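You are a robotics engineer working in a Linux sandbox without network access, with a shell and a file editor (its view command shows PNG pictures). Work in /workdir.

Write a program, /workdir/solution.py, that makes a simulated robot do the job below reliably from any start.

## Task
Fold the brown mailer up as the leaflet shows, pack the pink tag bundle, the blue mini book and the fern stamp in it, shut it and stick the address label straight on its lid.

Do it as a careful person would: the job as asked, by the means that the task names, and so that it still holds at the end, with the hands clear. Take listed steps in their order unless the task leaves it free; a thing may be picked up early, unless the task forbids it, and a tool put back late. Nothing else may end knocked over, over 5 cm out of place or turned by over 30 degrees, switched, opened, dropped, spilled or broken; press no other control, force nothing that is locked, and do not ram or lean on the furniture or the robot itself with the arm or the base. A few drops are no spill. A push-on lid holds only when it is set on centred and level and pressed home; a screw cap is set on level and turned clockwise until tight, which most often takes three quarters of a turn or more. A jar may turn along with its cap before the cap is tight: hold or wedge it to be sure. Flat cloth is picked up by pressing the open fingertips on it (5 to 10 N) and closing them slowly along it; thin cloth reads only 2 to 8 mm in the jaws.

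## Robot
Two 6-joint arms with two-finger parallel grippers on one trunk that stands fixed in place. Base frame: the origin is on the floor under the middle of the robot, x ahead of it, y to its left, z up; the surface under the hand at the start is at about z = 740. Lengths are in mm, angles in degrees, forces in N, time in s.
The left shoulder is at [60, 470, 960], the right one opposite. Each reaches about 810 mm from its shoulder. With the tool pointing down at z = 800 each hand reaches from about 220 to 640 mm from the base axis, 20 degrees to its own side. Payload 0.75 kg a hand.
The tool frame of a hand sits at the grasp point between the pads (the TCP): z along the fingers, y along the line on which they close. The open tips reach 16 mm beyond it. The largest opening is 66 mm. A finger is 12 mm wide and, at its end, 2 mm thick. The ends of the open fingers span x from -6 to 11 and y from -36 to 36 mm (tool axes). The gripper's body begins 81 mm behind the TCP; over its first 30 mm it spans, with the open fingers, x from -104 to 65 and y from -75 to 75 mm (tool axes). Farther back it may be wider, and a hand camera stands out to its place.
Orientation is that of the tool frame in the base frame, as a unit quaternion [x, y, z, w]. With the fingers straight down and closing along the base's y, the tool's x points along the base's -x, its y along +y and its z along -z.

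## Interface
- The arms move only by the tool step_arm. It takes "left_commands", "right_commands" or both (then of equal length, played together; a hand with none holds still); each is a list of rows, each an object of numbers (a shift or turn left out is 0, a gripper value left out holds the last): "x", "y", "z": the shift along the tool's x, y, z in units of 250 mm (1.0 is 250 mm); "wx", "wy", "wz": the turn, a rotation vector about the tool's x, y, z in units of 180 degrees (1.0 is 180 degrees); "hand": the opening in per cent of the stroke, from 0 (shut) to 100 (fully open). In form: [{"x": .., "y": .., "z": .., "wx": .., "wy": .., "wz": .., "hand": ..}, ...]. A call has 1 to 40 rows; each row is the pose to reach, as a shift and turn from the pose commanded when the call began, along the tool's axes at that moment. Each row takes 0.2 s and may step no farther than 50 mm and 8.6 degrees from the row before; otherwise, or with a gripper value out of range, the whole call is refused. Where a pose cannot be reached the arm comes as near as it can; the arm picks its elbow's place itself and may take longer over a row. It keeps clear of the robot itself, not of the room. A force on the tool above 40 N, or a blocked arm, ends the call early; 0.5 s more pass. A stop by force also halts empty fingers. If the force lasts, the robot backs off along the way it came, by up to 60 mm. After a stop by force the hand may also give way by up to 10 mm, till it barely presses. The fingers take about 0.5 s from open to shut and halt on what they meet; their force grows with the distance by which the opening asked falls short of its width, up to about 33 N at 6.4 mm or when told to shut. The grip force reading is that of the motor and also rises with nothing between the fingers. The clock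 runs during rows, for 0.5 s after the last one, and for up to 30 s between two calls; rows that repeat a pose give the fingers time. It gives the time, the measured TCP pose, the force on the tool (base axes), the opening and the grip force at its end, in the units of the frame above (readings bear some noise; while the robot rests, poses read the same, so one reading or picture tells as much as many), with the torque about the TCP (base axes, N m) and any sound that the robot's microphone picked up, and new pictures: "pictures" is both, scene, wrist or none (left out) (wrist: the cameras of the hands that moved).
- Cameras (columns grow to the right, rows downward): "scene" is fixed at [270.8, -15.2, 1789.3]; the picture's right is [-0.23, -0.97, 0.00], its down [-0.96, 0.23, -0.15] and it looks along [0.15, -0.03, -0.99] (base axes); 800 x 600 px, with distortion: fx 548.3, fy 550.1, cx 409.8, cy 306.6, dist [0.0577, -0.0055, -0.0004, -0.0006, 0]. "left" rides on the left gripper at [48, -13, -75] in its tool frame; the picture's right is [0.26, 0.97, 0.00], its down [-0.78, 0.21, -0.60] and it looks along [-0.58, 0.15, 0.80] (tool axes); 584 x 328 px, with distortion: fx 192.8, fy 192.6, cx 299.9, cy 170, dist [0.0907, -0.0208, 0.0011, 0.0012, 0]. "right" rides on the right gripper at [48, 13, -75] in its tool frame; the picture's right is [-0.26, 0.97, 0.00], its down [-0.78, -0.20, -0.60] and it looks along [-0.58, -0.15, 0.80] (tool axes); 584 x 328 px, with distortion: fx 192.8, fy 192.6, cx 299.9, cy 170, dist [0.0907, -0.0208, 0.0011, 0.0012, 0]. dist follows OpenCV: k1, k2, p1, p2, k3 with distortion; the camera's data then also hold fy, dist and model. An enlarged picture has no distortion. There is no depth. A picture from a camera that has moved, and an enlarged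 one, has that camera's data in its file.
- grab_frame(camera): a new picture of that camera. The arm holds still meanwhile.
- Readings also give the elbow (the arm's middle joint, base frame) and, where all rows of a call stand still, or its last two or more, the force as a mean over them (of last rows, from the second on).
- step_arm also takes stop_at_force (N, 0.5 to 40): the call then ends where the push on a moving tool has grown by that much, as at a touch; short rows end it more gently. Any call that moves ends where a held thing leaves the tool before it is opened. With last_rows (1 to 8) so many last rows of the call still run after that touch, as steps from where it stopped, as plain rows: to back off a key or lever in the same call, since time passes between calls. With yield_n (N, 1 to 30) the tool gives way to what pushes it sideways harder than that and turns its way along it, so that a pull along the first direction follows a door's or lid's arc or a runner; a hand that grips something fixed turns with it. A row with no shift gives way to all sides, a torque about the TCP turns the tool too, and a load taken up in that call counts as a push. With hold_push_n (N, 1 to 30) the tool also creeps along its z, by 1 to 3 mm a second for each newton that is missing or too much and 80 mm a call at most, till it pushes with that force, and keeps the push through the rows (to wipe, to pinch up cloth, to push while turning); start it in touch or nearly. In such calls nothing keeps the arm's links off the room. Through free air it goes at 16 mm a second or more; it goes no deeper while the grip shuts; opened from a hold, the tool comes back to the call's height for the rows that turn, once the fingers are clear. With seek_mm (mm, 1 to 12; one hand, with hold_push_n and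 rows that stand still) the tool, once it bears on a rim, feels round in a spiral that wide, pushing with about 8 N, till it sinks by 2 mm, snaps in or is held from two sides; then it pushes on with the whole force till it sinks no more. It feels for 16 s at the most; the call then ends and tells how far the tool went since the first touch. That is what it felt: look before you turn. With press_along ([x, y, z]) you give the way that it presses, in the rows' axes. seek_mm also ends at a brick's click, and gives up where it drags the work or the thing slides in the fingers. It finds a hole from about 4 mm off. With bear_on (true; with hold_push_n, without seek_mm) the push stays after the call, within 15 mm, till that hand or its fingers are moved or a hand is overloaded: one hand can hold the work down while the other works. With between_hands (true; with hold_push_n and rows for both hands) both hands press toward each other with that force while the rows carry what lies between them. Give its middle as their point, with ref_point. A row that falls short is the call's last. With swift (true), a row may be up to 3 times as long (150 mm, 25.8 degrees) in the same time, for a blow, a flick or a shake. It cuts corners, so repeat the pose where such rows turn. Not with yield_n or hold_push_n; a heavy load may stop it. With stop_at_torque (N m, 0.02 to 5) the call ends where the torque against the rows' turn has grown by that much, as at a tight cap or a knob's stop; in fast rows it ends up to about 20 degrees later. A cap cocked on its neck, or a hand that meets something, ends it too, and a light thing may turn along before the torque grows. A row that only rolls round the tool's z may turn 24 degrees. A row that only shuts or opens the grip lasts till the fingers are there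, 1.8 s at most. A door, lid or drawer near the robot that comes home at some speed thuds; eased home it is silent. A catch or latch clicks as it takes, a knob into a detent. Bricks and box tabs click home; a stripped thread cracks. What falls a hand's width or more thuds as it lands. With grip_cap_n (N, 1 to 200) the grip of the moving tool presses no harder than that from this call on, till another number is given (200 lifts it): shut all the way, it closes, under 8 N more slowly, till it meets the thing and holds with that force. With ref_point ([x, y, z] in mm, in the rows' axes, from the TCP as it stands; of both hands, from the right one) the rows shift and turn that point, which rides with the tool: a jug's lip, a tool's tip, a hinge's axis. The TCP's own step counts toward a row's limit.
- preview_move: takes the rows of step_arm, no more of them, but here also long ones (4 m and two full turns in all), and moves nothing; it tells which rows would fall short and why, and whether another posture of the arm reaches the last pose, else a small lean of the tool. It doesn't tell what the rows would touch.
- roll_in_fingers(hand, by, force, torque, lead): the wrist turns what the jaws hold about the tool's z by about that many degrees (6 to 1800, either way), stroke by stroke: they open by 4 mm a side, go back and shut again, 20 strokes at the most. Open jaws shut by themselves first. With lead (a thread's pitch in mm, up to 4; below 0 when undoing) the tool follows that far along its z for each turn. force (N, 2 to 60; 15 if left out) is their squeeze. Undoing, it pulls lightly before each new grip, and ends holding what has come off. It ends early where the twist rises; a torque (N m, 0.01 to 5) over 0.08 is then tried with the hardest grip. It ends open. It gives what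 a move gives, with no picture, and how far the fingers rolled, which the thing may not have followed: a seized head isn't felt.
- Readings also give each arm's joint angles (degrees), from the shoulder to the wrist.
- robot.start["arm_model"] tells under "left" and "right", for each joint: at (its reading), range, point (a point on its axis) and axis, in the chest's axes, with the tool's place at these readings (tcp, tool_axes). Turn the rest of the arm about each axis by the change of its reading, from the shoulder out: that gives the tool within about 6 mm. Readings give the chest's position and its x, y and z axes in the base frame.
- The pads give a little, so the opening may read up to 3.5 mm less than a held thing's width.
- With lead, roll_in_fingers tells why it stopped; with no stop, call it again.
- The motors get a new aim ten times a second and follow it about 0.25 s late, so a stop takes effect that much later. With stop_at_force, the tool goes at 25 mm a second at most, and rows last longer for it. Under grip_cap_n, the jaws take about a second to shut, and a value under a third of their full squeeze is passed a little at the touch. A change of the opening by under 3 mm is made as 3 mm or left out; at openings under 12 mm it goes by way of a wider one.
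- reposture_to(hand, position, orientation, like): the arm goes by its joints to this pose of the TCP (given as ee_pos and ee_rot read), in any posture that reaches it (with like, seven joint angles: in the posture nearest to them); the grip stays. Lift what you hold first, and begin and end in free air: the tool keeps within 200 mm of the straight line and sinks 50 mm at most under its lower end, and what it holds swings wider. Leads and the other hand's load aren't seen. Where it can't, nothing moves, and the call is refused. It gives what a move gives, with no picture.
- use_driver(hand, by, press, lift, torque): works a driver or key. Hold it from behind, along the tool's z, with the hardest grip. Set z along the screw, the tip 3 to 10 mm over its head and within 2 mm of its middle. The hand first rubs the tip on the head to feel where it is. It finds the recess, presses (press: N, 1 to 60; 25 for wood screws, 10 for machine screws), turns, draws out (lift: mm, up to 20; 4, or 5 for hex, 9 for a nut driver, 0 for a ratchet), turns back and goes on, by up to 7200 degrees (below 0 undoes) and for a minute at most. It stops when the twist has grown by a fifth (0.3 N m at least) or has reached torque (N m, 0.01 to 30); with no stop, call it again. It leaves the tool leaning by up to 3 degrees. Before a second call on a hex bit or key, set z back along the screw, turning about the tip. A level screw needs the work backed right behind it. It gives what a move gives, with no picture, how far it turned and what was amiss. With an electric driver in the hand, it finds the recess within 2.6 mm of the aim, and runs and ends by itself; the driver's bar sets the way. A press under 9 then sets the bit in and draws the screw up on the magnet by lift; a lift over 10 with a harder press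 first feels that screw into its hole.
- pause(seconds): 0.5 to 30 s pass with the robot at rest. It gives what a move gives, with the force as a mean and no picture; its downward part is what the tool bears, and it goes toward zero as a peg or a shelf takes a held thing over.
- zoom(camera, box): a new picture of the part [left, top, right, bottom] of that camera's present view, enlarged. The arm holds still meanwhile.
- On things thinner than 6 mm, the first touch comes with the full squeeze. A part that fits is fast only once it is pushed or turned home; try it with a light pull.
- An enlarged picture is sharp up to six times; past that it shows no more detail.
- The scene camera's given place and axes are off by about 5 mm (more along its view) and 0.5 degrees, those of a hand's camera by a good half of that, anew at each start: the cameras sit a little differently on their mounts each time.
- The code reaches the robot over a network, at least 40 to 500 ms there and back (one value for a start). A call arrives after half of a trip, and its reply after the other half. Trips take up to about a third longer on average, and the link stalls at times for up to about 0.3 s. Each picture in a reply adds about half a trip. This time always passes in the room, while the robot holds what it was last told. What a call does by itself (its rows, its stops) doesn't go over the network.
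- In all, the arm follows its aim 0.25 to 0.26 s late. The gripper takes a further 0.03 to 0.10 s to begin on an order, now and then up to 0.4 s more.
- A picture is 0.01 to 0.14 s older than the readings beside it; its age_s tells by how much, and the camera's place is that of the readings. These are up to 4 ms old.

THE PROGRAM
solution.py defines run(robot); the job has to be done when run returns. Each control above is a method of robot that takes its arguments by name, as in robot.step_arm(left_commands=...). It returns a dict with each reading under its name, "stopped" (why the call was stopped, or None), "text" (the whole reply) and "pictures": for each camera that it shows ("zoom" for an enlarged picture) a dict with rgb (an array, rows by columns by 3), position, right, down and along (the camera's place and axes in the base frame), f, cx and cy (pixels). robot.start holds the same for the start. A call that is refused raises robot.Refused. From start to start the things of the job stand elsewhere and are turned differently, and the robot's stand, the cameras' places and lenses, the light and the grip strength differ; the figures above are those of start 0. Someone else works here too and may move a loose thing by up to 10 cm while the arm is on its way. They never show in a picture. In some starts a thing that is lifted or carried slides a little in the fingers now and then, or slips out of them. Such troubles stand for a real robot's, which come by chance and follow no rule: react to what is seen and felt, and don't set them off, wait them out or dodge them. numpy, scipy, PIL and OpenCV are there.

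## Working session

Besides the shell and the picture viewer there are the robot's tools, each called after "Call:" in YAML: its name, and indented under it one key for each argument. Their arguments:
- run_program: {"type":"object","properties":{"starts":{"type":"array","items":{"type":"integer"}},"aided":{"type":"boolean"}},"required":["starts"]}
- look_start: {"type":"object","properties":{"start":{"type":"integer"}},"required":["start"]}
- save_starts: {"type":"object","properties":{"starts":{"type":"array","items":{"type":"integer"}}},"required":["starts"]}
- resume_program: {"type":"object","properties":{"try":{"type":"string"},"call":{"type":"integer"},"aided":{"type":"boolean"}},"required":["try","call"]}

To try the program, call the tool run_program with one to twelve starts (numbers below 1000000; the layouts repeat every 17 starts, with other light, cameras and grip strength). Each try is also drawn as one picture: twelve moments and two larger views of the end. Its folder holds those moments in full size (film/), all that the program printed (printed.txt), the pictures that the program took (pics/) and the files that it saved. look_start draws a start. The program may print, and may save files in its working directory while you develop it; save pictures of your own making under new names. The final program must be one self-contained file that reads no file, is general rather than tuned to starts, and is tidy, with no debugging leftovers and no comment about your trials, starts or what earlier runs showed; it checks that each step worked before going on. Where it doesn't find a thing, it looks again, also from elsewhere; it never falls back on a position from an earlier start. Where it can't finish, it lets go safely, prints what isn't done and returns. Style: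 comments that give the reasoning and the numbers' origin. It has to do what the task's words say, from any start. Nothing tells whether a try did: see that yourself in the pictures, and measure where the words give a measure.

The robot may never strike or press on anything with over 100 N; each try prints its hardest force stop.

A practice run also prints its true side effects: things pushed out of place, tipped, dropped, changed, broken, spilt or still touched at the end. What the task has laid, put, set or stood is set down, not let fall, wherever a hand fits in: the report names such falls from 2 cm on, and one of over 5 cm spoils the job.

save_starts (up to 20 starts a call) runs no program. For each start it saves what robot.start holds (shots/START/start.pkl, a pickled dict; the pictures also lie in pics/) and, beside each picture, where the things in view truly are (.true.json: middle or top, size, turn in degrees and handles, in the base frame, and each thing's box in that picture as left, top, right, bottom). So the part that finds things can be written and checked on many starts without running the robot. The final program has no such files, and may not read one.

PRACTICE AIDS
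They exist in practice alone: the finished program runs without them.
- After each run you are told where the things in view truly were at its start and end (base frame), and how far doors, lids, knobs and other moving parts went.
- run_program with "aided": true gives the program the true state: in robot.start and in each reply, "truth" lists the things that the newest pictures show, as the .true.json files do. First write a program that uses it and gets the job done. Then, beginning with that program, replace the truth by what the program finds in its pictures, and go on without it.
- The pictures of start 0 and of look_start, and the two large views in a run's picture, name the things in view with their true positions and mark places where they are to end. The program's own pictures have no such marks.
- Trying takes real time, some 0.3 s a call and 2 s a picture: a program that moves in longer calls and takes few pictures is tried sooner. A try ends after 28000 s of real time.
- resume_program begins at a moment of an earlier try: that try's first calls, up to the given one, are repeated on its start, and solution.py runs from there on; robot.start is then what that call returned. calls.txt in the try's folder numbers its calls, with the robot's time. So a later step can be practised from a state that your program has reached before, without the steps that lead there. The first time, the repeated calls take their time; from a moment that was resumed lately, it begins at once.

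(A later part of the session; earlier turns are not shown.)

```bash
cd /workdir && cat src/a_base.py src/b_model.py src/d_arm.py
```

```text
import re

import numpy as np
import cv2
from scipy.spatial.transform import Rotation as Rot

X, Y, Z = np.eye(3)
TABLE = 740.0           # height of the table top, from the task


def vec(*x):
    return np.array(x, float)


def unit(v):
    v = np.asarray(v, float)
    return v / np.linalg.norm(v)


def turn(rotvec):
    """Rotation matrix of a rotation vector in degrees."""
    return cv2.Rodrigues(np.radians(np.asarray(rotvec, float)))[0]


def turn_of(R):
    """Rotation vector of a matrix, in degrees."""
    return np.degrees(Rot.from_matrix(R).as_rotvec())


def axes(z, y):
    """Tool orientation with the fingers along z, closing as nearly as possible along y."""
    z = unit(z)
    y = unit(np.asarray(y, float) - z * np.dot(y, z))
    return np.column_stack([np.cross(y, z), y, z])


def cosd(a):
    return np.cos(np.radians(a))


def sind(a):
    return np.sin(np.radians(a))


def wrap(a, period=360.0):
    return (a + period / 2) % period - period / 2


def outside(beyond):
    """Distances from a square corner of points that lie this far beyond its two sides; below zero within."""
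    return np.where(beyond.max(1) > 0, np.hypot(*np.maximum(beyond, 0).T), beyond.max(1))


def pointing(heading, tilt, roll=0.0):
    """Tool axes for fingers that point to this compass heading, tilt degrees below the level.

    With no roll the jaws close on a level line and the camera hangs under the hand.
    """
    return turn(Z * heading) @ turn(Y * (tilt - 90)) @ np.diag([-1.0, 1, -1]) @ turn(Z * roll)


# ---------------------------------------------------------------- the mailer
# Mailer axes: u from the front wall to the back wall, v to the left, w up from the table;
# the origin is under the middle of the bottom. Measures are those of the flat blank, in mm.
CARD = 3.0


def mirrored(half):
    return half + [(u, -v) for u, v in reversed(half)]


def build_panels():
    """name: (parent, point on the crease, axis of folding, outline), parents first."""
    panels = {
        'bottom': (None, (0, 0), Z, mirrored([(-61.5, 93.3), (61.5, 93.3)])),
        'front': ('bottom', (-61.5, 0), Y, mirrored(
            [(-61.5, 90), (-134, 90), (-134, 11), (-127, 8), (-124, 2)])),
        'back': ('bottom', (61.5, 0), -Y, mirrored([(61.5, 90), (134.5, 90)])),
        'lid': ('back', (134.5, 0), -Y, mirrored([(134.5, 82), (255, 82)])),
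        'flap': ('lid', (255, 0), -Y, mirrored(
            [(255, 77), (300, 77), (310, 74.3), (317.3, 67), (320, 57)])),
    }
    ear = [(65.3, 89.7), (65.5, 143), (69.5, 146.5), (116.6, 146.5), (130.1, 122.2), (133, 89.7)]
    wing = [(137.3, 81.7), (139.5, 92), (143.7, 101.9), (156.4, 117.8), (171, 131.8),
            (187.9, 145.2), (224.9, 145.2), (246.4, 81.7)]
    for s, n in ((1, 'L'), (-1, 'R')):
        def side(points, su=1):
            return [(su * u, s * v) for u, v in points]
        panels['front ear ' + n] = ('front', (0, s * 89.7), s * X, side(ear, -1))
        panels['back ear ' + n] = ('back', (0, s * 89.7), s * X, side(ear))
        panels['wing ' + n] = ('lid', (0, s * 81.7), s * X, side(wing))
        panels['outer ' + n] = ('bottom', (0, s * 93.3), s * X, side(
            [(-62.7, 93.3), (-62.7, 166.5), (62.7, 166.5), (62.7, 93.3)]))
        panels['top ' + n] = ('outer ' + n, (0, s * 166.5), s * X, side(
            [(-59.3, 166.5), (-59.3, 173.1), (59.3, 173.1), (59.3, 166.5)]))
        panels['inner ' + n] = ('top ' + n, (0, s * 173.1), s * X, side(
            [(-59.3, 173.1), (-56.1, 243.4), (-44, 243.4), (-43, 246.4), (-23, 246.4), (-22, 243.4),
             (22, 243.4), (23, 246.4), (43, 246.4), (44, 243.4), (56.1, 243.4), (59.3, 173.1)]))
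    return panels


PANELS = build_panels()
NAMES = list(PANELS)
SLOTS = [[(su * u, sv * v) for u, v in ((20, 84.4), (45.4, 84.4), (45.4, 89.2), (20, 89.2))]
         for su in (1, -1) for sv in (1, -1)]


def flat_cell(u, v):
    """Row and column of a point of the blank in FLAT, whose cells are half a millimetre wide."""
    return (np.clip(np.rint(2 * (u + 150)), 0, 979).astype(int),
            np.clip(np.rint(2 * (v + 260)), 0, 1039).astype(int))


def build_flat():
    flat = np.full((980, 1040), -1, np.int16)
    shapes = [(i, p[3]) for i, p in enumerate(PANELS.values())] + [(-1, s) for s in SLOTS]
    for i, outline in shapes:
        row, col = flat_cell(*np.array(outline, float).T)
        cv2.fillPoly(flat, [np.column_stack([col, row]).astype(np.int32)], i)
    return flat


FLAT = build_flat()     # which panel each point of the blank belongs to


def build_rims(step=4.0):
    """Points along each panel's cut edges and its own crease: panel, place, outward normal, whether cut."""
    rims = []
    shapes = [(i, p[3]) for i, p in enumerate(PANELS.values())] + [(0, s) for s in SLOTS]
    for i, outline in shapes:
        outline = np.array(outline, float)
        for a, b in zip(outline, np.roll(outline, -1, 0)):
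            length = np.linalg.norm(b - a)
            count = int(length / step) if length > 7 else 0
            for k in range(count):
                p = a + (b - a) * (k + 0.5) / count
                n = vec(a[1] - b[1], b[0] - a[0]) / length
                if FLAT[flat_cell(*(p - 1.2 * n))] != i:
                    n = -n
                beyond = FLAT[flat_cell(*(p + 1.2 * n))]
                if beyond < i:
                    rims.append((i, *p, *n, beyond < 0))
    rims = np.array(rims)
    zero = np.zeros(len(rims))
    return (rims[:, 0].astype(int), np.column_stack([rims[:, 1:3], zero + CARD / 2]),
            np.column_stack([rims[:, 3:5], zero]), rims[:, 5] > 0)


RIM_PANEL, RIM_POINT, RIM_NORMAL, RIM_CUT = build_rims()


class Mailer:
    """Where the mailer lies and how far each crease is folded, in degrees."""

    def __init__(self, x, y, yaw, folds=None):
        self.x, self.y, self.yaw = x, y, yaw
        self.folds = {name: 0.0 for name in NAMES}
        self.folds.update(folds or {})

    def copy(self, folds=None):
        return Mailer(self.x, self.y, self.yaw, {**self.folds, **(folds or {})})

    @property
    def R(self):
        return turn(Z * self.yaw)

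    def at(self, u, v, w):
        return vec(self.x, self.y, TABLE) + self.R @ vec(u, v, w)

    def local(self, p):
        return (p - vec(self.x, self.y, TABLE)) @ self.R

    def apart(self, other):
        """How far the farthest corner of the bottom, 112 mm from its middle, is from the other's."""
        return np.hypot(self.x - other.x, self.y - other.y) + 112 * np.radians(abs(self.yaw - other.yaw))

    def frames(self):
        """Per panel, the turn and shift that take its points from the flat blank to the room."""
        frames = {}
        for name, (parent, crease, axis, _) in PANELS.items():
            if parent is None:
                frames[name] = (self.R, vec(self.x, self.y, TABLE))
            else:
                R, t = frames[parent]
                Q, c = turn(axis * self.folds[name]), vec(*crease, CARD / 2)
                frames[name] = (R @ Q, t + R @ (c - Q @ c))
        return (np.array([f[0] for f in frames.values()]), np.array([f[1] for f in frames.values()]))

    def point(self, name, u, v, w=CARD / 2):
        """Where a point of the flat blank now is."""
        Rs, ts = self.frames()
        i = NAMES.index(name)
        return Rs[i] @ vec(u, v, w) + ts[i]

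    def outline(self):
        """Points along all edges and creases."""
        Rs, ts = self.frames()
        return np.einsum('nij,nj->ni', Rs[RIM_PANEL], RIM_POINT) + ts[RIM_PANEL]


def covered(frames, eye, points, depth=1.0):
    """Whether card lies on the line from the eye through each point, short of depth times its distance."""
    Rs, ts = frames
    start, along = np.einsum('pi,pij->pj', eye - ts, Rs)[:, None] - CARD / 2 * Z, (points - eye) @ Rs
    s = (1.2 * np.sign(start[..., 2]) - start[..., 2]) / (along[..., 2] + 1e-9)
    panel = FLAT[flat_cell(start[..., 0] + s * along[..., 0], start[..., 1] + s * along[..., 1])]
    return ((panel == np.arange(len(Rs))[:, None]) & (s > 0) & (s < depth)).any(0)


# ---------------------------------------------------------------- the other things
# Length, width and height, largest first: the order in which they stack.
ITEMS = {'pink tag bundle': (95, 50, 16), 'blue mini book': (76, 54, 16), 'fern stamp': (60, 40, 17)}
SIZES = {**ITEMS, 'label': (90, 60, 0), 'feeder': (112, 118, 75)}
LABEL_PLACE = -20       # the leaflet shows the label this far to the right of the lid's middle
LID_TOP = 75            # height of the shut mailer
HOME = (366, -20, 0)    # where both hands can work all round the built box


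class Thing:
    """A block: its middle, the heading of its long side, and its size."""

    def __init__(self, centre, yaw, size):
        self.centre, self.yaw, self.size = np.array(centre, float), yaw, np.array(size, float)

    def at(self, u, v, w=0):
        return self.centre + turn(Z * self.yaw) @ vec(u, v, w)

    def corners(self, margin=0):
        return np.array([self.at(*(self.size / 2 + margin) * (u, v, w))
                         for u in (1, -1) for v in (1, -1) for w in (1, -1)])

    def gap(self, points):
        """How near these points come to the thing, as seen from above."""
        return outside(np.abs((points - self.centre) @ turn(Z * self.yaw))[:, :2] - self.size[:2] / 2).min()


# ---------------------------------------------------------------- arms
JOINTS = [0, 1, 3, 4, 5, 6]     # of the seven readings, the third is not a joint
TIP = vec(2, 0, 16)             # middle of the shut fingertips, in tool axes
JAW = 0.33                      # how far each fingertip is from that middle, for one per cent of opening
FREE = np.zeros(3)              # no push
STIFFNESS = vec(0.9, 4.6, 4.0, 0.3, 1.2, 0.2)       # of the joints, N m for each degree
PLATFORM = vec(185, 833)        # x and z of the front top edge of the slab that the arms stand on
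# Points on the hand's outline, in tool axes: the fingers' rail, the camera and the knob opposite, the wrist.
HAND = np.array([(x, y, z) for xs, ys, zs in (((-22, 22), range(-75, 76, 15), (-81, -111)),
                                              ((-104, -60, 65), (-28, 28), (-81, -111)),
                                              ((-38, 38), (-38, 38), range(-240, -119, 20)))
                 for x in xs for y in ys for z in zs])


class Failed(Exception):
    """A step did not work."""


def one_row(start, goal):
    """The pose on the way to the goal that one row may reach: 50 mm and 8.6 degrees are the limits."""
    shift, turning = goal[0] - start[0], turn_of(goal[1] @ start[1].T)
    part = 1 / max(1, np.linalg.norm(shift) / 49, np.linalg.norm(turning) / 8.4)
    return start[0] + part * shift, turn(part * turning) @ start[1]


class Arm:
    """Kinematics of one arm. Joint angles are as the motors read them; poses are true ones."""

    def __init__(self, side, start):
        model = start['arm_model'][side]
        chest = vec(*start['chest position'])
        self.side, self.sign = side, 1 if side == 'left' else -1
        self.home = np.array(model['at'])[JOINTS]
        self.range = np.array(model['range'])[JOINTS]
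        self.points = np.array(model['point'])[JOINTS] + chest
        self.axes = np.array([unit(a) for a in np.array(model['axis'])[JOINTS]])
        self.tool = (vec(*model['tcp']) + chest, Rot.from_matrix(np.array(model['tool_axes']).T).as_matrix())
        self.offsets = np.zeros(6)      # true joint angles less their readings
        self.mount = np.zeros(6)        # turn and shift of the camera on its mount
        self.q = self.home.copy()       # last reading
        self.aim = self.home.copy()     # where the joints are meant to be
        self.told = self.tool           # the pose last commanded
        self.way = np.zeros(6)          # which way each joint last turned
        self.trim = np.zeros(6)         # what the model of the lag misses
        self.opening = 100.0
        self.push = FREE                # the force that the fingertips are to exert
        self.carrying = False

    def chain(self, q):
        """Joint axes, points on them and the tool pose for these angles."""
        R, t, joint_axes, points = np.eye(3), np.zeros(3), [], []
        for axis, point, angle in zip(self.axes, self.points, q - self.home):
            joint_axes.append(R @ axis)
            points.append(R @ point + t)
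            Q = turn(axis * angle)
            t = t + R @ (point - Q @ point)
            R = R @ Q
        return np.array(joint_axes), np.array(points), R @ self.tool[0] + t, R @ self.tool[1]

    def pose(self, q=None):
        """True place of the fingertips' middle and the tool's axes."""
        _, _, p, R = self.chain((self.q if q is None else q) + self.offsets)
        return p + R @ TIP, R

    def miss(self):
        """From where the fingertips are meant to be to where they are."""
        return self.pose()[0] - self.pose(self.aim)[0]

    def solve(self, tip, R, q):
        """Joint angles near q for this pose, or None if it is out of reach."""
        q = q + self.offsets
        for _ in range(40):
            joint_axes, points, p, now = self.chain(q)
            p = p + now @ TIP
            miss = np.r_[tip - p, 200 * np.radians(turn_of(R @ now.T))]
            if np.abs(miss).max() < 0.02:
                return q - self.offsets
            J = np.vstack([np.cross(joint_axes, p - points).T, 200 * joint_axes.T])
            step = np.degrees(np.linalg.solve(J.T @ J + 4 * np.eye(6), J.T @ miss))
            q = q + step * min(1, 20 / np.abs(step).max())
        return None

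    def postures(self, tip, R):
        """All elbow-up joint angles within the joints' ranges that give this pose."""
        wrist = tip - 216 * R[:, 2] - self.points[1]
        heading = np.degrees(np.arctan2(wrist[1], wrist[0])) * self.axes[0][2]
        found = []
        for roll in (0, 90, 180, -90):
            q = self.solve(tip, R, vec(heading, 25, 90, roll, 50, 0))
            if q is not None:
                q = wrap(q)
                for c in (q, wrap(q * vec(1, 1, 1, 1, -1, 1) + vec(0, 0, 0, 180, 0, 180))):
                    c = self.solve(tip, R, c)
                    if c is not None and self.margin(c) > 0:
                        found.append(c)
                break
        return found

    def room(self, q, poses):
        """The least margin on the way from q through these poses; below zero if one is out of reach.

        A wrist that is nearly straight counts as a small margin, since its joints spin there.
        """
        least = self.margin(q)
        for tip, R, *_ in poses:
            start, now = self.pose(q)
            for part in (0.25, 0.5, 0.75, 1):
                q = self.solve(start + (tip - start) * part, turn(turn_of(R @ now.T) * part) @ now, q)
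                if q is None:
                    return -99
                least = min(least, self.margin(q), abs(q[4]) / 2)
        return least

    def posture_for(self, poses):
        """A rating, and the posture at the first pose that leaves the most room for the others."""
        return max(((min(self.room(q, poses[1:]), 15) - abs(q[3]) / 100 + (q[4] > 0), q)
                    for q in self.postures(*poses[0][:2])), key=lambda option: option[0], default=(-99, None))

    def choose(self, choices, poses, enough=6):
        """The first of the choices whose poses leave enough room, else the one that leaves the most."""
        return max(choices, key=lambda choice: min(self.posture_for(poses(choice))[0], enough))

    def margin(self, q):
        """Degrees left to the nearest end of a joint's range; the elbow locks straight near 11."""
        return min((q - self.range[:, 0]).min(), (self.range[:, 1] - q).min(), q[2] - 20)

    def headroom(self, q):
        """How near the hand is to the platform, in truth or as the robot reckons it from its readings."""
        points = np.vstack([p + HAND @ R.T for _, _, p, R in (self.chain(q), self.chain(q + self.offsets))])
        return outside(points[:, ::2] - PLATFORM).min()

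    def lag(self, q):
        """How far each joint sags under the arm's weight, and how far friction holds it back.

        The links weigh about 0.8, 0.9 and 0.85 kg; the joints give 0.15 degrees for each N m.
        """
        joint_axes, points, p, R = self.chain(q)
        torque = np.zeros(6)
        for kg, centre, joints in ((0.8, 0.45 * points[1] + 0.55 * points[2], 2),
                                   (0.9, (points[2] + points[4]) / 2, 3),
                                   (0.85, p + R @ vec(8, 0, -120), 6)):
            moments = np.cross(centre - points[:joints], -0.00981 * kg * Z)
            torque[:joints] += np.sum(moments * joint_axes[:joints], 1)
        return 0.15 * torque, vec(0.3, 0.24, 0.25, 0.25, 0.17, 0.35) + 0.07 * np.abs(torque)

    def order(self, q):
        """The pose to command so that the joints come to rest at q, exerting self.push."""
        change = q - self.aim
        # Below 0.04 degrees a joint is not worth dragging through its band of friction.
        self.way = np.where(np.abs(change) > 0.04, np.sign(change), self.way)
        self.aim = q
        sag, band = self.lag(q)
        joint_axes, points, p, R = self.chain(q)
        strain = np.cross(joint_axes, p + R @ TIP - points) @ self.push / 1000 / STIFFNESS
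        return self.chain(q - sag + self.way * band + strain + self.trim)[2:]

    def halted(self):
        """A stop makes the pose of that moment the commanded one, and the arm then sags from it."""
        sag, band = self.lag(self.q)
        self.told = self.chain(self.q - sag + np.clip(sag, -band, band))[2:]
        self.aim, self.way, self.push = self.q, np.sign(sag), FREE


class Robot:
    """Both arms, moved by waypoints (fingertip place, tool axes, opening in per cent, push)."""

    def __init__(self, link):
        self.link = link
        self.left, self.right = self.arms = [Arm(side, link.start) for side in ('left', 'right')]
        self.clicks = 0
        self.note(link.start)

    def note(self, reply):
        self.reply = reply
        self.clicks += sum(line.count('click') for line in reply['text'].split('\n') if line.startswith('heard'))
        for arm in self.arms:
            arm.q = np.array(reply[arm.side + '_joint angles'])[JOINTS]
            arm.width = reply[arm.side + '_gripper_width']
            arm.force = vec(*reply[arm.side + '_contact_force'])
        return reply

    def wait(self, seconds):
        self.note(self.link.pause(seconds=seconds))

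    def plan(self, paths, step, partly):
        """Joint angles and opening for each row, the hands passing their waypoints together."""
        state = {arm: (*arm.pose(arm.aim), arm.opening, arm.push) for arm in paths}
        rows = {arm: [] for arm in paths}
        q = {arm: arm.aim for arm in paths}
        for i in range(max(len(path) for path in paths.values())):
            goal = {}
            for arm, path in paths.items():
                given = list(path[i]) if i < len(path) else []
                goal[arm] = [old if new is None else new for old, new in zip(state[arm], given + [None] * 4)]
            turns = {arm: turn_of(goal[arm][1] @ state[arm][1].T) for arm in paths}
            # Room is left below a row's limits for the lag's sake.
            count = max(int(np.ceil(max(np.linalg.norm(goal[arm][0] - state[arm][0]) / step,
                                        np.linalg.norm(goal[arm][3] - state[arm][3]) / 3,
                                        np.linalg.norm(turns[arm]) / 5, 1) - 1e-6)) for arm in paths)
            for arm in paths:
                tip, R, _, push = state[arm]
                for part in np.arange(1, count + 1) / count:
                    q[arm] = arm.solve(tip + (goal[arm][0] - tip) * part, turn(turns[arm] * part) @ R, q[arm])
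                    if q[arm] is None or arm.margin(q[arm]) < 0:
                        if partly:
                            return rows
                        raise Failed('the %s hand cannot reach %s' % (arm.side, np.round(goal[arm][0])))
                    rows[arm].append((q[arm], goal[arm][2], push + (goal[arm][3] - push) * part))
            state = goal
        return rows

    def move(self, paths, step=25, partly=False, **options):
        """Play the waypoints of one hand or both, at most step mm a row; partly: as far as one hand can reach."""
        rows = self.plan(paths, step, partly)
        first, count = 0, len(next(iter(rows.values())))
        while first < count:
            commands = {}
            for arm in rows:
                p0, R0 = arm.told
                commands[arm.side + '_commands'] = lines = []
                for q, arm.opening, arm.push in rows[arm][first:first + 40]:
                    arm.told = p, R = one_row(arm.told, arm.order(q))
                    numbers = np.r_[R0.T @ (p - p0) / 250, turn_of(R0.T @ R) / 180, arm.opening]
                    lines.append(dict(zip(('x', 'y', 'z', 'wx', 'wy', 'wz', 'hand'), map(float, numbers))))
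            stopped = self.note(self.link.step_arm(**commands, **options))['stopped']
            if not stopped and 'out of reach' in self.reply['text']:
                # The robot ends a call short of its own body, and that pose becomes the commanded one.
                for arm in rows:
                    arm.aim = arm.q
                    arm.told = arm.order(arm.q)
                if partly or all(np.linalg.norm(arm.pose()[0] - arm.pose(rows[arm][-1][0])[0]) < 12 for arm in rows):
                    return
                raise Failed('the robot is in its own way')
            if not stopped:
                first += 40
                continue
            for arm in rows:
                arm.halted()
            # Card that brushes both fingers counts as held; losing it is no reason to stop.
            row = re.search(r'row (\d+).*left the tool', stopped)
            if not row or any(arm.carrying for arm in rows):
                raise Failed(stopped)
            first += max(int(row.group(1)) - 1, 0)

    def swing(self, arm, tip, R, later=()):
        """Go by the joints, through free air, into a posture that leaves room for the later poses."""
        rating, q = arm.posture_for([(tip, R), *later])
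        if rating < -2:
            raise Failed('the %s hand cannot reach its work' % arm.side)
        self.repose(arm, q)

    def repose(self, arm, q, splits=3):
        """Go to these joint angles; where the robot finds no way, go by way of their half."""
        start = arm.q
        arm.aim, arm.trim, arm.push = start, np.zeros(6), FREE
        p, R = arm.order(q)
        try:
            self.note(self.link.reposture_to(hand=arm.side, position=p.tolist(), like=np.insert(q, 2, 0).tolist(),
                                             orientation=Rot.from_matrix(R).as_quat().tolist()))
            arm.told = p, R
        except self.link.Refused as refusal:
            arm.aim = start
            if not splits:
                raise Failed(str(refusal))
            self.repose(arm, (start + q) / 2, splits - 1)
            self.repose(arm, q, splits - 1)

    def settle(self, *arms, within=1.0):
        """Trim the command until the fingertips are where they are meant to be; gives what is left.

        A hand that does not come nearer is touching something, and its trim is taken back.
        """
        before = {arm: (np.inf, arm.trim) for arm in arms}
        for _ in range(3):
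            paths = {}
            for arm, (last, trim) in list(before.items()):
                off = np.linalg.norm(arm.miss())
                if off > 0.8 * last and off > 3:
                    arm.trim, paths[arm] = trim, [()]
                    del before[arm]
                elif off > within:
                    before[arm], paths[arm] = (off, arm.trim), [arm.pose(arm.aim)]
                    # A joint that was dragged to the end of its band shows what the model misses.
                    lag = np.where((arm.aim - arm.q) * arm.way > 0, arm.aim - arm.q, 0)
                    arm.trim, arm.aim = arm.trim + lag * min(1, 6 / off), arm.q
            if not paths:
                break
            self.move(paths)
        return max(np.linalg.norm(arm.miss()) for arm in arms)
```

```bash
cd /workdir && cat src/h_bench.py src/j_pack.py
```

```text
# ---------------------------------------------------------------- moves that all steps share
def lower_jaw(point, R):
    """Where the middle of the open fingertips is when the lower one of them is at this point."""
    return point + R[:, 1] * np.sign(R[2, 1]) * 100 * JAW


def named(part, arm):
    return part + (' L' if arm.sign > 0 else ' R')


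def resistance(angle, length):
    """Moment in N mm with which a crease of this length resists its first folding."""
    return (0.45 * angle + 7) * length / 120


def overbend(rest):
    """How far to bend a crease, for some seconds, so that it springs back to this angle."""
    return rest / 0.64 + 8.3


class Site:
    """Where the mailer should lie for a step: near a given place, with these panels clear of the other things.

    The hands need the rectangles low (u from, to, v from, to) free of all things, and high free of the feeder.
    """

    def __init__(self, things, near, panels, low=(), high=(), dxs=(-10, 0, 10)):
        def filled(rectangles):
            return [(u, v, 0) for u0, u1, v0, v1 in rectangles
                    for u in np.linspace(u0, u1, 6) for v in np.linspace(v0, v1, 9)]
        card = list(RIM_POINT[np.isin(RIM_PANEL, [NAMES.index(name) for name in panels])])
        card += [point * (0.5, 0.85, 1) for point in card[::3]]
        self.things, self.low, self.high = things, np.array(card + filled(low)), np.array(card + filled(low + high))
        x, y, yaw = near
        self.goal = min((Mailer(x + dx, y + dy, yaw) for dx in dxs for dy in range(-120, 121, 4)),
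                        key=lambda place: abs(place.y - y) + 2 * abs(place.x - x) + 30 * self.crowding(place))

    def crowding(self, place):
        """By how much things are nearer than 18 mm. Nudging one that is to be packed matters the least."""
        def short(thing, points):
            return max(0, 18 - thing.gap(points @ place.R.T + place.at(0, 0, 0)))
        return sum(short(thing, self.low) / 2 if name in ITEMS else short(thing, self.high)
                   for name, thing in self.things.items())

    def suits(self, place, slack):
        """Toward the robot there is little to spare, and each degree of yaw brings an ear 2.5 mm nearer."""
        return (place.apart(self.goal) < slack and place.x - 2.5 * abs(place.yaw) > self.goal.x - 24
                and self.crowding(place) < self.crowding(self.goal) + slack / 3)


class Bench(Robot):
    """The robot together with what it knows of the things before it.

    Places are given in mailer axes as for the left hand, and are mirrored for the right one.
    """

    def __init__(self, link):
        super().__init__(link)
        self.cameras = {arm: Shot(link.start['pictures'][arm.side if arm else 'scene'], arm)
                        for arm in (None, *self.arms)}
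        self.mailer, self.scene_error, self.things = None, np.zeros(6), {}
        self.locked, self.packed, self.stuck = set(), [], False
        self.bent = {name: 151 for name in NAMES}      # how far each crease was last overbent
        # A hand is 'away', 'watching', 'working', or holds the mailer in the way that is named here.
        self.duty = {arm: 'away' for arm in self.arms}

    def other(self, arm):
        return self.right if arm is self.left else self.left

    def at(self, arm, u, v, w):
        return self.mailer.at(u, arm.sign * v, w)

    def along(self, arm, u, v, w):
        return self.mailer.R @ vec(u, arm.sign * v, w)

    def aim(self, arm, heading, tilt, roll=0):
        return self.mailer.R @ pointing(arm.sign * heading, tilt, arm.sign * roll)

    def panel(self, name, folds):
        """Turn and shift of a panel if these creases were folded so."""
        Rs, ts = self.mailer.copy(folds).frames()
        return Rs[NAMES.index(name)], ts[NAMES.index(name)]

    def aside(self, arm):
        """Free air beside the mailer, where the hand may swing round without sweeping over anything."""
        return vec(320, arm.sign * max(270, 290 + arm.sign * self.mailer.y), TABLE + 235)

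    def enter(self, arm, poses, opening):
        """Make ready beside the mailer for work that passes through these poses."""
        self.release(arm)
        self.swing(arm, self.aside(arm), poses[0][1], poses)
        arm.opening, self.duty[arm] = opening, 'working'

    def leave(self, arm, *via):
        self.move({arm: [(arm.pose()[0], None, None, FREE), *[(p,) for p in via], (self.aside(arm),)]}, partly=True)
        self.duty[arm] = 'away'

    def grip(self, arm, force):
        """Shut the jaws; under a cap on their force this takes about a second."""
        self.move({arm: [(None, None, 0)] + [()] * 4}, grip_cap_n=force)

    def ungrip(self, arm, opening):
        """Open the jaws, in a call of its own so that they are clear before the hand moves."""
        self.move({arm: [(None, None, opening, FREE), (), ()]}, grip_cap_n=200)

    def release(self, *arms):
        """Take these hands off the mailer if they are holding it."""
        for arm in arms:
            if self.duty[arm] in ('away', 'watching', 'working'):
                continue
            if self.duty[arm] in ('front wall', 'side wall'):
                self.move({arm: [(arm.pose()[0], None, None, FREE), ()]})
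                self.ungrip(arm, 45)
            out = self.along(arm, 0, 30, 55) if self.duty[arm] == 'wall top' else 100 * Z
            self.leave(arm, arm.pose()[0] + out)

    def let_go(self):
        """After a mishap: open the working hands, draw them back along their fingers, and clear the table."""
        for arm in sorted(self.arms, key=lambda arm: self.duty[arm] != 'working'):
            if self.duty[arm] == 'working':
                arm.carrying = False
                tip, R = arm.pose()
                self.move({arm: [(tip, R, None, FREE)]})
                self.ungrip(arm, min(100, arm.width / (2 * JAW) + 30))
                back = tip - 60 * R[:, 2] * (tip[2] < TABLE + 200)
                self.leave(arm, back, back + max(0, TABLE + 150 - back[2]) * Z)
            self.release(arm)

    def until(self, done, step, tries=4):
        """Repeat a step, which begins from whatever the cameras last showed, until its work is done."""
        trouble = 'no progress'
        for _ in range(tries):
            if done():
                return
            try:
                step()
            except Failed as failure:
                trouble = failure
                print('%s; letting go and looking again' % failure)
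                self.let_go()
                if self.mailer:
                    self.look(self.mailer.folds)
        if not done():
            raise Failed(trouble)

    # ------------------------------------------------------------ looking
    def watch(self, arm):
        """Turn the hand's camera toward the mailer, with the fingers out of the way below it."""
        if self.duty[arm] == 'away':
            self.swing(arm, self.aside(arm), pointing(-78 * arm.sign, 16, 180))
            self.move({arm: [(None, None, 100)]})
            self.duty[arm] = 'watching'

    def shots(self, points):
        """Enlarged pictures of these points, from the scene camera and from the hands that are free."""
        for arm in self.arms:
            self.watch(arm)
        return [close_up(self, arm, points) for arm in (None, *self.arms) if not arm or self.duty[arm] == 'watching']

    def look(self, expected=None):
        """Measure the mailer anew. The creases that are named have moved, probably to these angles."""
        self.mailer = track(self, self.mailer.copy(expected), list(expected or ()))

    def moved(self):
        """Look, and give up the step if the mailer is no longer where the hands took it to be."""
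        before = self.mailer
        self.mailer = track(self, before, []).copy(before.folds)
        if self.mailer.apart(before) > 20:
            raise Failed('the mailer has moved')

    # ------------------------------------------------------------ holding
    def press(self, spots, force):
        """Set the shut fingertips of one hand or both down on the card: {arm: (point, tool axes)}."""
        # A leaning fingertip touches with its corner, 6 mm from its middle.
        low = {arm: point + 6 * abs(R[2, 0]) * Z for arm, (point, R) in spots.items()}
        for arm, (point, R) in spots.items():
            self.enter(arm, [(point + 100 * Z, R), (point, R)], 0)
        self.move({arm: [(p + 100 * Z,), (p + 8 * Z,)] for arm, p in low.items()})
        self.settle(*spots)
        self.move({arm: [(p - Z,), (None, None, None, -force * Z)] for arm, p in low.items()}, step=4)

    def spot(self, arm, place, attitude=None, goal=None):
        """A point on the flat card and the tool's axes; by default the hand leans toward its shoulder."""
        point = self.at(arm, *place, CARD)
        if attitude:
            return point, self.aim(arm, *attitude)
        end = (goal or self.mailer).at(place[0], arm.sign * place[1], CARD)
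        reach = point - arm.points[1]
        choices = [pointing(np.degrees(np.arctan2(reach[1], reach[0])), tilt) for tilt in (62, 70, 78, 86, 54)]
        return point, arm.choose(choices, lambda R: [(p, R) for p in (point + 100 * Z, point, end, end + 100 * Z)])

    def hold(self, arm, place, attitude=None, force=14):
        """Pin the card to the mat with one fingertip."""
        if self.duty[arm] != (place, force):
            self.press({arm: self.spot(arm, place, attitude)}, force)
            self.duty[arm] = (place, force)
            self.moved()

    def carry(self, arm, goal):
        """Slide the box, one of whose walls is between the jaws, to the goal."""
        tip, R = arm.pose()
        self.move({arm: [(tip, R, 0, -2 * Z), (), ()]}, grip_cap_n=25)
        self.move({arm: [(goal.at(*self.mailer.local(tip)), goal.R @ self.mailer.R.T @ R), (), ()]}, step=8)
        self.mailer = goal.copy(self.mailer.folds)

    def clamp(self, arm, goal=None):
        """Pinch the front wall and bear down on it, which keeps the box from sliding and from turning."""
        if self.duty[arm] == 'front wall' and not goal:
            return
        tip, R = self.at(arm, -61.5, 36, 54), self.aim(arm, -90, 55, 180)
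        self.enter(arm, [(tip + 70 * Z, R), (tip, R)], 50)
        self.move({arm: [(tip + 70 * Z,), (tip,)]})
        self.settle(arm)
        self.grip(arm, 25)
        if not 0.8 < arm.width < 7:
            raise Failed('the front wall is not between the jaws')
        if goal:
            self.carry(arm, goal)
        self.move({arm: [(None, None, None, -10 * Z), ()]})
        self.duty[arm] = 'front wall'
        self.moved()

    def steady(self, arm):
        """Bear down on the top of a side wall, the one place that the closing lid leaves free."""
        if self.duty[arm] == 'wall top':
            return
        tip, R = self.at(arm, -22, 91, 77), self.aim(arm, -90, 58, 180)
        self.enter(arm, [(tip, R)], 60)
        self.move({arm: [(self.at(arm, -22, 125, 130),), (tip + 8 * Z,)]})
        self.settle(arm)
        self.move({arm: [(tip,), (None, None, None, -10 * Z), ()]}, step=4)
        self.duty[arm] = 'wall top'
        self.moved()

    # ------------------------------------------------------------ placing
    def slide(self, goal):
        """Slide the blank toward the goal under two fingertips, which grip card better than card grips the mat."""
        start = self.mailer
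        # The back ears are far from the robot's platform; once they are up, the side strips serve.
        spot = ((98, 116), None) if start.folds['back'] < 10 else ((5, 152), (-90, 60))
        self.press({arm: self.spot(arm, *spot, goal) for arm in self.arms}, 4)
        paths, ends = {}, {}
        for arm in self.arms:
            place = (*start.local(arm.pose()[0])[:2], arm.pose(arm.aim)[0][2] - TABLE)
            way = [Mailer(start.x + t * (goal.x - start.x), start.y + t * (goal.y - start.y),
                          start.yaw + t * (goal.yaw - start.yaw)).at(*place) for t in (0.02, 0.25, 0.5, 0.75, 1)]
            paths[arm] = [(p, None, None, 2.5 * unit(way[-1] - way[0]) - 4 * Z) for p in way] + [()]
            ends[arm] = way[-1]
        self.move(paths, step=6)
        for _ in range(3):
            short = {arm: (ends[arm] - arm.pose()[0]) * vec(1, 1, 0) for arm in self.arms}
            if max(map(np.linalg.norm, short.values())) < 3:
                break
            self.move({arm: [(arm.pose(arm.aim)[0] + short[arm],), ()] for arm in self.arms}, step=4)
        self.mailer = goal.copy(start.folds)
        self.move({arm: [(arm.pose()[0], None, None, FREE), (arm.pose()[0] + 100 * Z,), (self.aside(arm),)]
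                   for arm in self.arms})
        self.duty = {arm: 'away' for arm in self.arms}

    def place(self, site, slack):
        """Bring the mailer to the site, unless it is near enough already."""
        def once():
            raised = [arm for arm in self.arms if self.mailer.folds[named('outer', arm)] > 10]
            if raised:
                self.release(*self.arms)
                self.clamp(next(arm for arm in self.arms if arm in self.locked or arm not in raised), site.goal)
                self.release(*self.arms)
            else:
                self.slide(site.goal)
            self.look()
        if not site.suits(self.mailer, slack):
            self.until(lambda: site.suits(self.mailer, 0.7 * slack), once, 5)


# ---------------------------------------------------------------- packing and shutting
def pack(b, name):
    """Lay one thing in the middle of the box, on top of those that are there."""
    arm = b.left
    b.release(arm)
    thing = find(b, name)
    if np.all(np.abs(b.mailer.local(thing.centre)[:2]) < (55, 80)):
        # It slipped out of the fingers over the box.
        return b.packed.append(name)

    def hand(heading):
        """Leaning by 8 degrees keeps the camera clear of the open lid."""
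        return pointing(heading, 82, 180)

    def way_in():
        level = CARD + sum(ITEMS[done][2] for done in b.packed)
        return [(b.mailer.at(4, v, w), hand(b.mailer.yaw)) for v, w in ((190, 130), (0, 115), (0, level + 13), (0, level + 5))]

    def way_up(flip):
        return [(thing.centre + (w - thing.size[2] / 2) * Z, hand(thing.yaw + flip)) for w in (120, 30, 5)]
    rating, q, flip = max(((*arm.posture_for(way_up(flip) + way_up(flip)[:1] + way_in()), flip) for flip in (0, 180)),
                          key=lambda option: option[0])
    if rating < -2:
        raise Failed('the %s is out of reach' % name)
    b.repose(arm, q)
    b.duty[arm], arm.opening = 'working', min(100, (thing.size[1] + 20) / (2 * JAW))
    b.move({arm: [(way_up(flip)[0][0] - 50 * Z,)]})
    thing = inspect(b, arm, name, thing)
    if not thing:
        raise Failed('the %s has moved' % name)
    above, near, down = way_up(flip)
    b.move({arm: [near]})
    b.settle(arm)
    b.move({arm: [down]}, step=8)
    b.settle(arm)
    b.grip(arm, 8)

    def held():
        # The pads give by up to 3.5 mm.
        if not -5 < arm.width - thing.size[1] < 4:
            raise Failed('the %s is not between the jaws' % name)
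    held()
    arm.carrying = True
    b.move({arm: [above] + way_in()[:1]}, step=20)
    held()
    b.look()
    _, over, near, down = way_in()
    b.move({arm: [over]}, step=20)
    b.settle(arm)
    held()
    b.move({arm: [near]}, step=12)
    b.settle(arm)
    b.move({arm: [down, (None, None, None, -2 * Z), ()]}, step=4)
    held()
    arm.carrying = False
    b.ungrip(arm, (thing.size[1] + 10) / (2 * JAW))
    b.leave(arm, over[0], way_in()[0][0])
    b.packed.append(name)


def fold_flap(b):
    """Crease the tuck flap no further than tucking needs: its spring is what holds the lid shut."""
    arm = b.left
    b.clamp(b.right, Mailer(*HOME) if b.mailer.apart(Mailer(*HOME)) > 15 else None)

    def grip(a, flip, opening=0, back=0):
        R, t = b.panel('flap', {'flap': a})
        z = vec(-sind(15), -cosd(15), 0)
        return R @ (vec(300, 62, CARD / 2) - back * z) + t, R @ axes(z, flip * Z), opening
    start, top = b.mailer.folds['flap'], 112
    flip = max((1, -1), key=lambda flip: arm.posture_for(
        [grip(start, flip, back=90)] + [grip(a, flip) for a in (start, 55, top)])[0])
    b.enter(arm, [grip(start, flip, back=90)] + [grip(a, flip) for a in (start, 55, top, 62)], 60)
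    b.move({arm: [grip(start, flip, 60, back) for back in (90, 30, 0)]})
    b.settle(arm)
    b.move({arm: [grip(start, flip, opening) for opening in (40, 20, 0, 0, 0)]})
    if not 0.8 < arm.width < 7:
        raise Failed('the flap is not between the jaws')
    b.move({arm: [grip(a, flip) for a in np.linspace(start, top, 13)[1:]]}, step=12)
    b.settle(arm)
    b.move({arm: [grip(a, flip) for a in np.linspace(top - 10, 62, 5)]}, step=12)
    b.ungrip(arm, 40)
    b.leave(arm, grip(62, flip, back=90)[0])
    b.look({'flap': 60, 'lid': b.mailer.folds['lid']})


def fold_wing(b, arm):
    """Push a wing round with one finger, then squeeze it flat on the lid so that it stays past square."""
    name = named('wing', arm)
    b.clamp(b.other(arm))
    lid, t = b.panel('lid', {})
    R = lid @ axes(vec(-sind(25), -arm.sign * cosd(25), 0), Z)
    R = R @ turn(180 * Z) if R[2, 0] > 0 else R

    def behind(a, out=0, push=False):
        """The front finger behind the wing; while pushing it leads by what the lid and the arm give."""
        r = np.interp(a, (0, 60, 90, 140), (52, 54, 50, 45))
        lead, force = np.interp(a, (-15, 15, 60, 100), (0, 7, 7, 0)), np.interp(a, (-15, 15, 140), (0, 0.8, 1.2))
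        point = vec(194, arm.sign * (81.7 + r * cosd(a) + out), CARD / 2 + r * sind(a) + push * lead - 100 * JAW)
        return lid @ point + t, R, 100, push * force * lid @ vec(0, -arm.sign * sind(a), cosd(a))
    start = min(b.mailer.folds[name], 90) - 15
    sweep = [behind(a, push=True) for a in np.linspace(start, 135, 11)[1:]]
    b.enter(arm, sweep, 100)
    b.move({arm: [behind(start, 70), behind(start)]})
    b.settle(arm)
    b.move({arm: sweep}, step=10)
    flat = lid @ vec(194, arm.sign * 42, 1.5 * CARD) + t
    b.move({arm: [(flat, R, 30, FREE), (flat, R, 0), (), ()]}, step=6, grip_cap_n=6)
    b.wait(3)
    if not 4 < arm.width < 14:
        raise Failed('wing and lid are not between the jaws')
    b.ungrip(arm, 30)
    b.move({arm: [behind(135), behind(110), behind(90), behind(90, 70)]}, step=12)
    b.leave(arm)
    b.look({name: 100, 'lid': b.mailer.folds['lid']})


def shut_lid(b):
    """One hand spans lid and flap, swings them down and tucks the flap in behind the front wall."""
    arm = b.right
    b.steady(b.left)

    def lid_spot(a, r, off=0):
        return b.mailer.copy({'lid': a}).point('lid', 255 - r, -25, -off)

    def span(rear, front, tilt):
        d = (rear - front) @ b.mailer.R
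        R = b.mailer.R @ turn(Y * np.degrees(np.arctan2(-d[2], d[0]))) @ pointing(90, tilt)
        return (rear + front) / 2, R, min(100, np.linalg.norm(d) / (2 * JAW))

    def both(a, flap, r, off=0, tilt=66):
        """One fingertip on the lid, r from the flap's crease, and one on the flap."""
        return span(lid_spot(a, r, off), b.mailer.copy({'lid': a, 'flap': flap}).point('flap', 295, -25, 0), tilt)

    def lid_only(a, r):
        return span(lid_spot(a, r), lid_spot(a, r) - b.mailer.R @ vec(66, 0, 6), 66)
    start = b.mailer.folds['lid']
    swing = [both(a, 86 + a / 5, 12 + a * a / 90) for a in (10, 25, 40, 48) if a > start + 4]
    # The open lid is at the end of the arm's reach, and leaning toward the shoulder gains some.
    first = arm.choose([both(start, 86 + start / 5, 12 + max(start, 0) ** 2 / 90, 8, tilt) for tilt in (66, 60, 54, 48)],
                       lambda pose: [(pose[0] + 42 * Z, pose[1]), pose])
    b.enter(arm, [(first[0] + 42 * Z, first[1]), first, *swing, both(66, 120, 40), lid_only(90, 25)], first[2])
    b.move({arm: [(b.at(arm, 20, 200, 235),), (first[0] + 42 * Z,)]})
    b.settle(arm)
    b.move({arm: [first] + swing}, step=8)
    b.settle(arm)
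    # The flap must be at 106 degrees as it passes the front wall; the jaws' play takes up the rest.
    tuck = [both(50, 108, 40), both(50, 124, 38), ()] + [both(a, 124, 38) for a in (55, 60, 66)]
    b.move({arm: tuck + [both(66, 100, 40), lid_only(67, 38)]}, step=5)
    b.look({'lid': 67, 'flap': 105})
    if b.mailer.point('flap', 320, 0) @ b.mailer.R[:, 0] < b.mailer.point('front', -134, 0) @ b.mailer.R[:, 0]:
        raise Failed('the flap is outside the front wall')
    b.move({arm: [lid_only(72, 35), lid_only(80, 30), lid_only(88, 25)]}, step=5)
    b.move({arm: [(*lid_only(90, 25), -8 * Z), (), ()]}, step=3)
    b.leave(arm, lid_only(90, 25)[0] + 100 * Z)
    b.release(b.left)
    b.look({'lid': 91, 'flap': 88})


def shut_box(b):
    b.look()
    b.until(lambda: b.mailer.folds['flap'] > 45, lambda: fold_flap(b))
    for arm in b.arms:
        b.until(lambda: b.mailer.folds[named('wing', arm)] > 88, lambda: fold_wing(b, arm))
    b.release(*b.arms)
    b.look()
    b.until(lambda: b.mailer.folds['lid'] > 86, lambda: shut_lid(b))


# ---------------------------------------------------------------- the label
LAYING = 50     # slope of the hand that lays the label, steep enough to keep it off the platform


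def label_hand(heading, slope, swivel):
    """Jaws on the faces of a label that slopes down along its length; the fingers come in askew by swivel."""
    return pointing(heading, slope, 90) @ turn(Y * swivel)


def raised(length, angle, slope):
    """Where the fingertips are from the label's middle, when this much of its far 60 mm stands up at this angle.

    The near 30 mm stay in line with the fingers, which hold 12 mm of them.
    """
    return vec(length - 15, 0, 0) + length * vec(-cosd(angle), 0, sind(angle)) + 18 * vec(-cosd(slope), 0, sind(slope))


def on_lid(b, u, w):
    """A point over the middle line of the label's place."""
    return b.mailer.at(u, LABEL_PLACE, LID_TOP + w)


def peel_label(b, arm):
    """Peel the label off the feeder by its free end; gives the swivel with which it is held."""
    label = find(b, 'label')

    def poses(slope, swivel):
        R, under = label_hand(label.yaw, slope, swivel), label.at(-27, 0)
        return [(p, R) for p in (under - 40 * R[:, 2] + 90 * Z, under - 40 * R[:, 2], under, under + 160 * Z)]

    def rating(choice):
        least, q = arm.posture_for(poses(*choice))
        for pose in poses(*choice) if least > 0 else ():
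            q = arm.solve(*pose, q)
            least = min(least, arm.headroom(q) - 8)
        return min(least, 7)
    # Where the feeder stands near the robot's platform, the hand has to come more steeply.
    slope, swivel = max(((slope, swivel) for slope in (46, 54, 62) for swivel in (0, 14, -14)), key=rating)
    way = poses(slope, swivel)
    b.swing(arm, *way[0], way[1:])
    b.duty[arm], arm.opening = 'working', 56
    b.move({arm: [way[1]]})
    b.settle(arm)
    label = inspect(b, arm, 'label', label)
    if not label:
        raise Failed('the label has moved')
    way = poses(slope, swivel)
    b.move({arm: way[1:3]}, step=8)
    b.settle(arm)
    # The hand rises as it shuts, so that the lower finger lifts the label's end without sliding on the glue.
    b.move({arm: [(None, None, 42), (), ()]})
    b.move({arm: [(label.at(*raised(0, 0, slope) * (1, 1, part)), None, 42 - 32 * part) for part in (0.25, 0.5, 0.75, 1)]})
    b.grip(arm, 10)
    b.move({arm: [(label.at(*raised(length, 36, slope)),) for length in (5, 10, 20, 30, 45, 60)]
            + [(label.at(*raised(60, 36, slope) + (-20, 0, 16)),)]}, step=4)
    b.move({arm: way[3:]}, step=15)
    return swivel


def label_in_hand(b, arm, swivel):
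    """Show the label to the other hand's camera; gives how far it has slid along and across, and its true swivel."""
    other, heading = b.other(arm), 65
    b.swing(arm, on_lid(b, 0, 140) - 110 * Y, label_hand(heading, LAYING, swivel))
    b.watch(other)
    b.move({other: [(b.aside(other) + vec(40, -70, 110),)]})
    b.settle(arm)
    # The label sags by 5 degrees, and its middle is 33 mm beyond the fingertips.
    (tip, R), plane = arm.pose(), turn(Z * heading) @ turn(Y * (LAYING + 5))
    middle = tip + 33 * plane[:, 0]
    shot = close_up(b, other, middle + 70 * np.array([X, Z, -X, -Z]))
    score, shift, skew = recognise(shot, shot.view(None), 'label', middle, plane, 20, 0.7, range(-25, 26))
    b.leave(other)
    if score > CONVINCING:
        return turn(-skew * Z) @ (33 * X + shift) - 33 * X, swivel - skew * np.sign(R[2, 1])
    if arm.width < 0.25:
        raise Failed('the label is not in the hand')
    return np.zeros(3), swivel


def stick_label(b):
    """Set the label's far end down on the lid and lay the rest down from there."""
    arm, other = b.right, b.left
    swivel = peel_label(b, arm)
    b.look()
    slid, swivel = label_in_hand(b, arm, swivel)
    R, shift = label_hand(b.mailer.yaw, LAYING, swivel), b.mailer.R @ turn(Y * LAYING) @ slid
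    b.swing(arm, on_lid(b, 0, 160), R, [(on_lid(b, u, w), R) for u, w in ((0, 70), (-27, 15), (-56, 13))])
    b.move({arm: [(on_lid(b, 0, 100),)]}, step=15)
    # Under its own weight the label hangs at 57 degrees.
    for angle, above in ((57, 8), (57, 0), (42, 0), (28, 0), (14, 0), (2, 0)):
        u, _, w = raised(60, angle, LAYING)
        b.move({arm: [(on_lid(b, u, w + above) - shift, R)]}, step=4)
        b.settle(arm, within=2)
    # The other hand holds the label down while the finger slides out from under the glue.
    b.press({other: (on_lid(b, 26, 0), b.aim(other, -100, 54))}, 5)
    b.duty[other] = 'lid'
    b.ungrip(arm, 15)
    b.move({arm: [(on_lid(b, u, w) - shift,) for u, w in ((-32, 13), (-44, 12), (-56, 13))]}, step=3)
    b.leave(arm, on_lid(b, -60, 55), b.mailer.at(-50, -150, 150))
    b.stuck = True


def smooth_label(b):
    """Press the label down all over, two spots at a time, from the middle outward."""
    arm = b.left
    b.release(arm)
    b.look()
    meant = Thing(on_lid(b, 0, 0), b.mailer.yaw, SIZES['label'])
    label = inspect(b, None, 'label', meant) or inspect(b, arm, 'label', meant)
    if not label:
        raise Failed('the label is not in its place on the lid')
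    print('The label lies %.0f degrees off straight.' % abs(label.yaw - meant.yaw))
    R = b.aim(arm, -90, 66)
    b.enter(arm, [(on_lid(b, 0, 5), R)], 0)
    b.move({arm: [(on_lid(b, 0, 55),)]})
    for v in (0, 21, -21):
        for u, opening in ((0, 40), (7, 100), (-7, 100)):
            spot = label.at(u, v, 1)
            b.move({arm: [(spot + 10 * Z, R, opening)]}, step=10)
            b.move({arm: [(spot,), (None, None, None, -6 * Z), (), (None, None, None, FREE), (spot + 10 * Z,)]}, step=4)
    b.leave(arm, arm.pose()[0] + 60 * Z)


def run(robot):
    b = Bench(robot)
    steps = [('finding the things', survey), ('folding the mailer', fold_box),
             *[('packing the ' + name, lambda b, name=name: b.until(lambda: name in b.packed, lambda: pack(b, name), 6))
               for name in ITEMS],
             ('shutting the mailer', shut_box),
             ('sticking the label on', lambda b: b.until(lambda: b.stuck, lambda: stick_label(b))),
             ('smoothing the label', smooth_label)]
    for i, (_, step) in enumerate(steps):
        try:
            step(b)
        except (Failed, robot.Refused) as trouble:
            print('Stopped: %s. Not done: %s.' % (trouble, ', '.join(what for what, _ in steps[i:])))
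            b.let_go()
            return
    print('The mailer is folded, packed, shut and labelled.')
```

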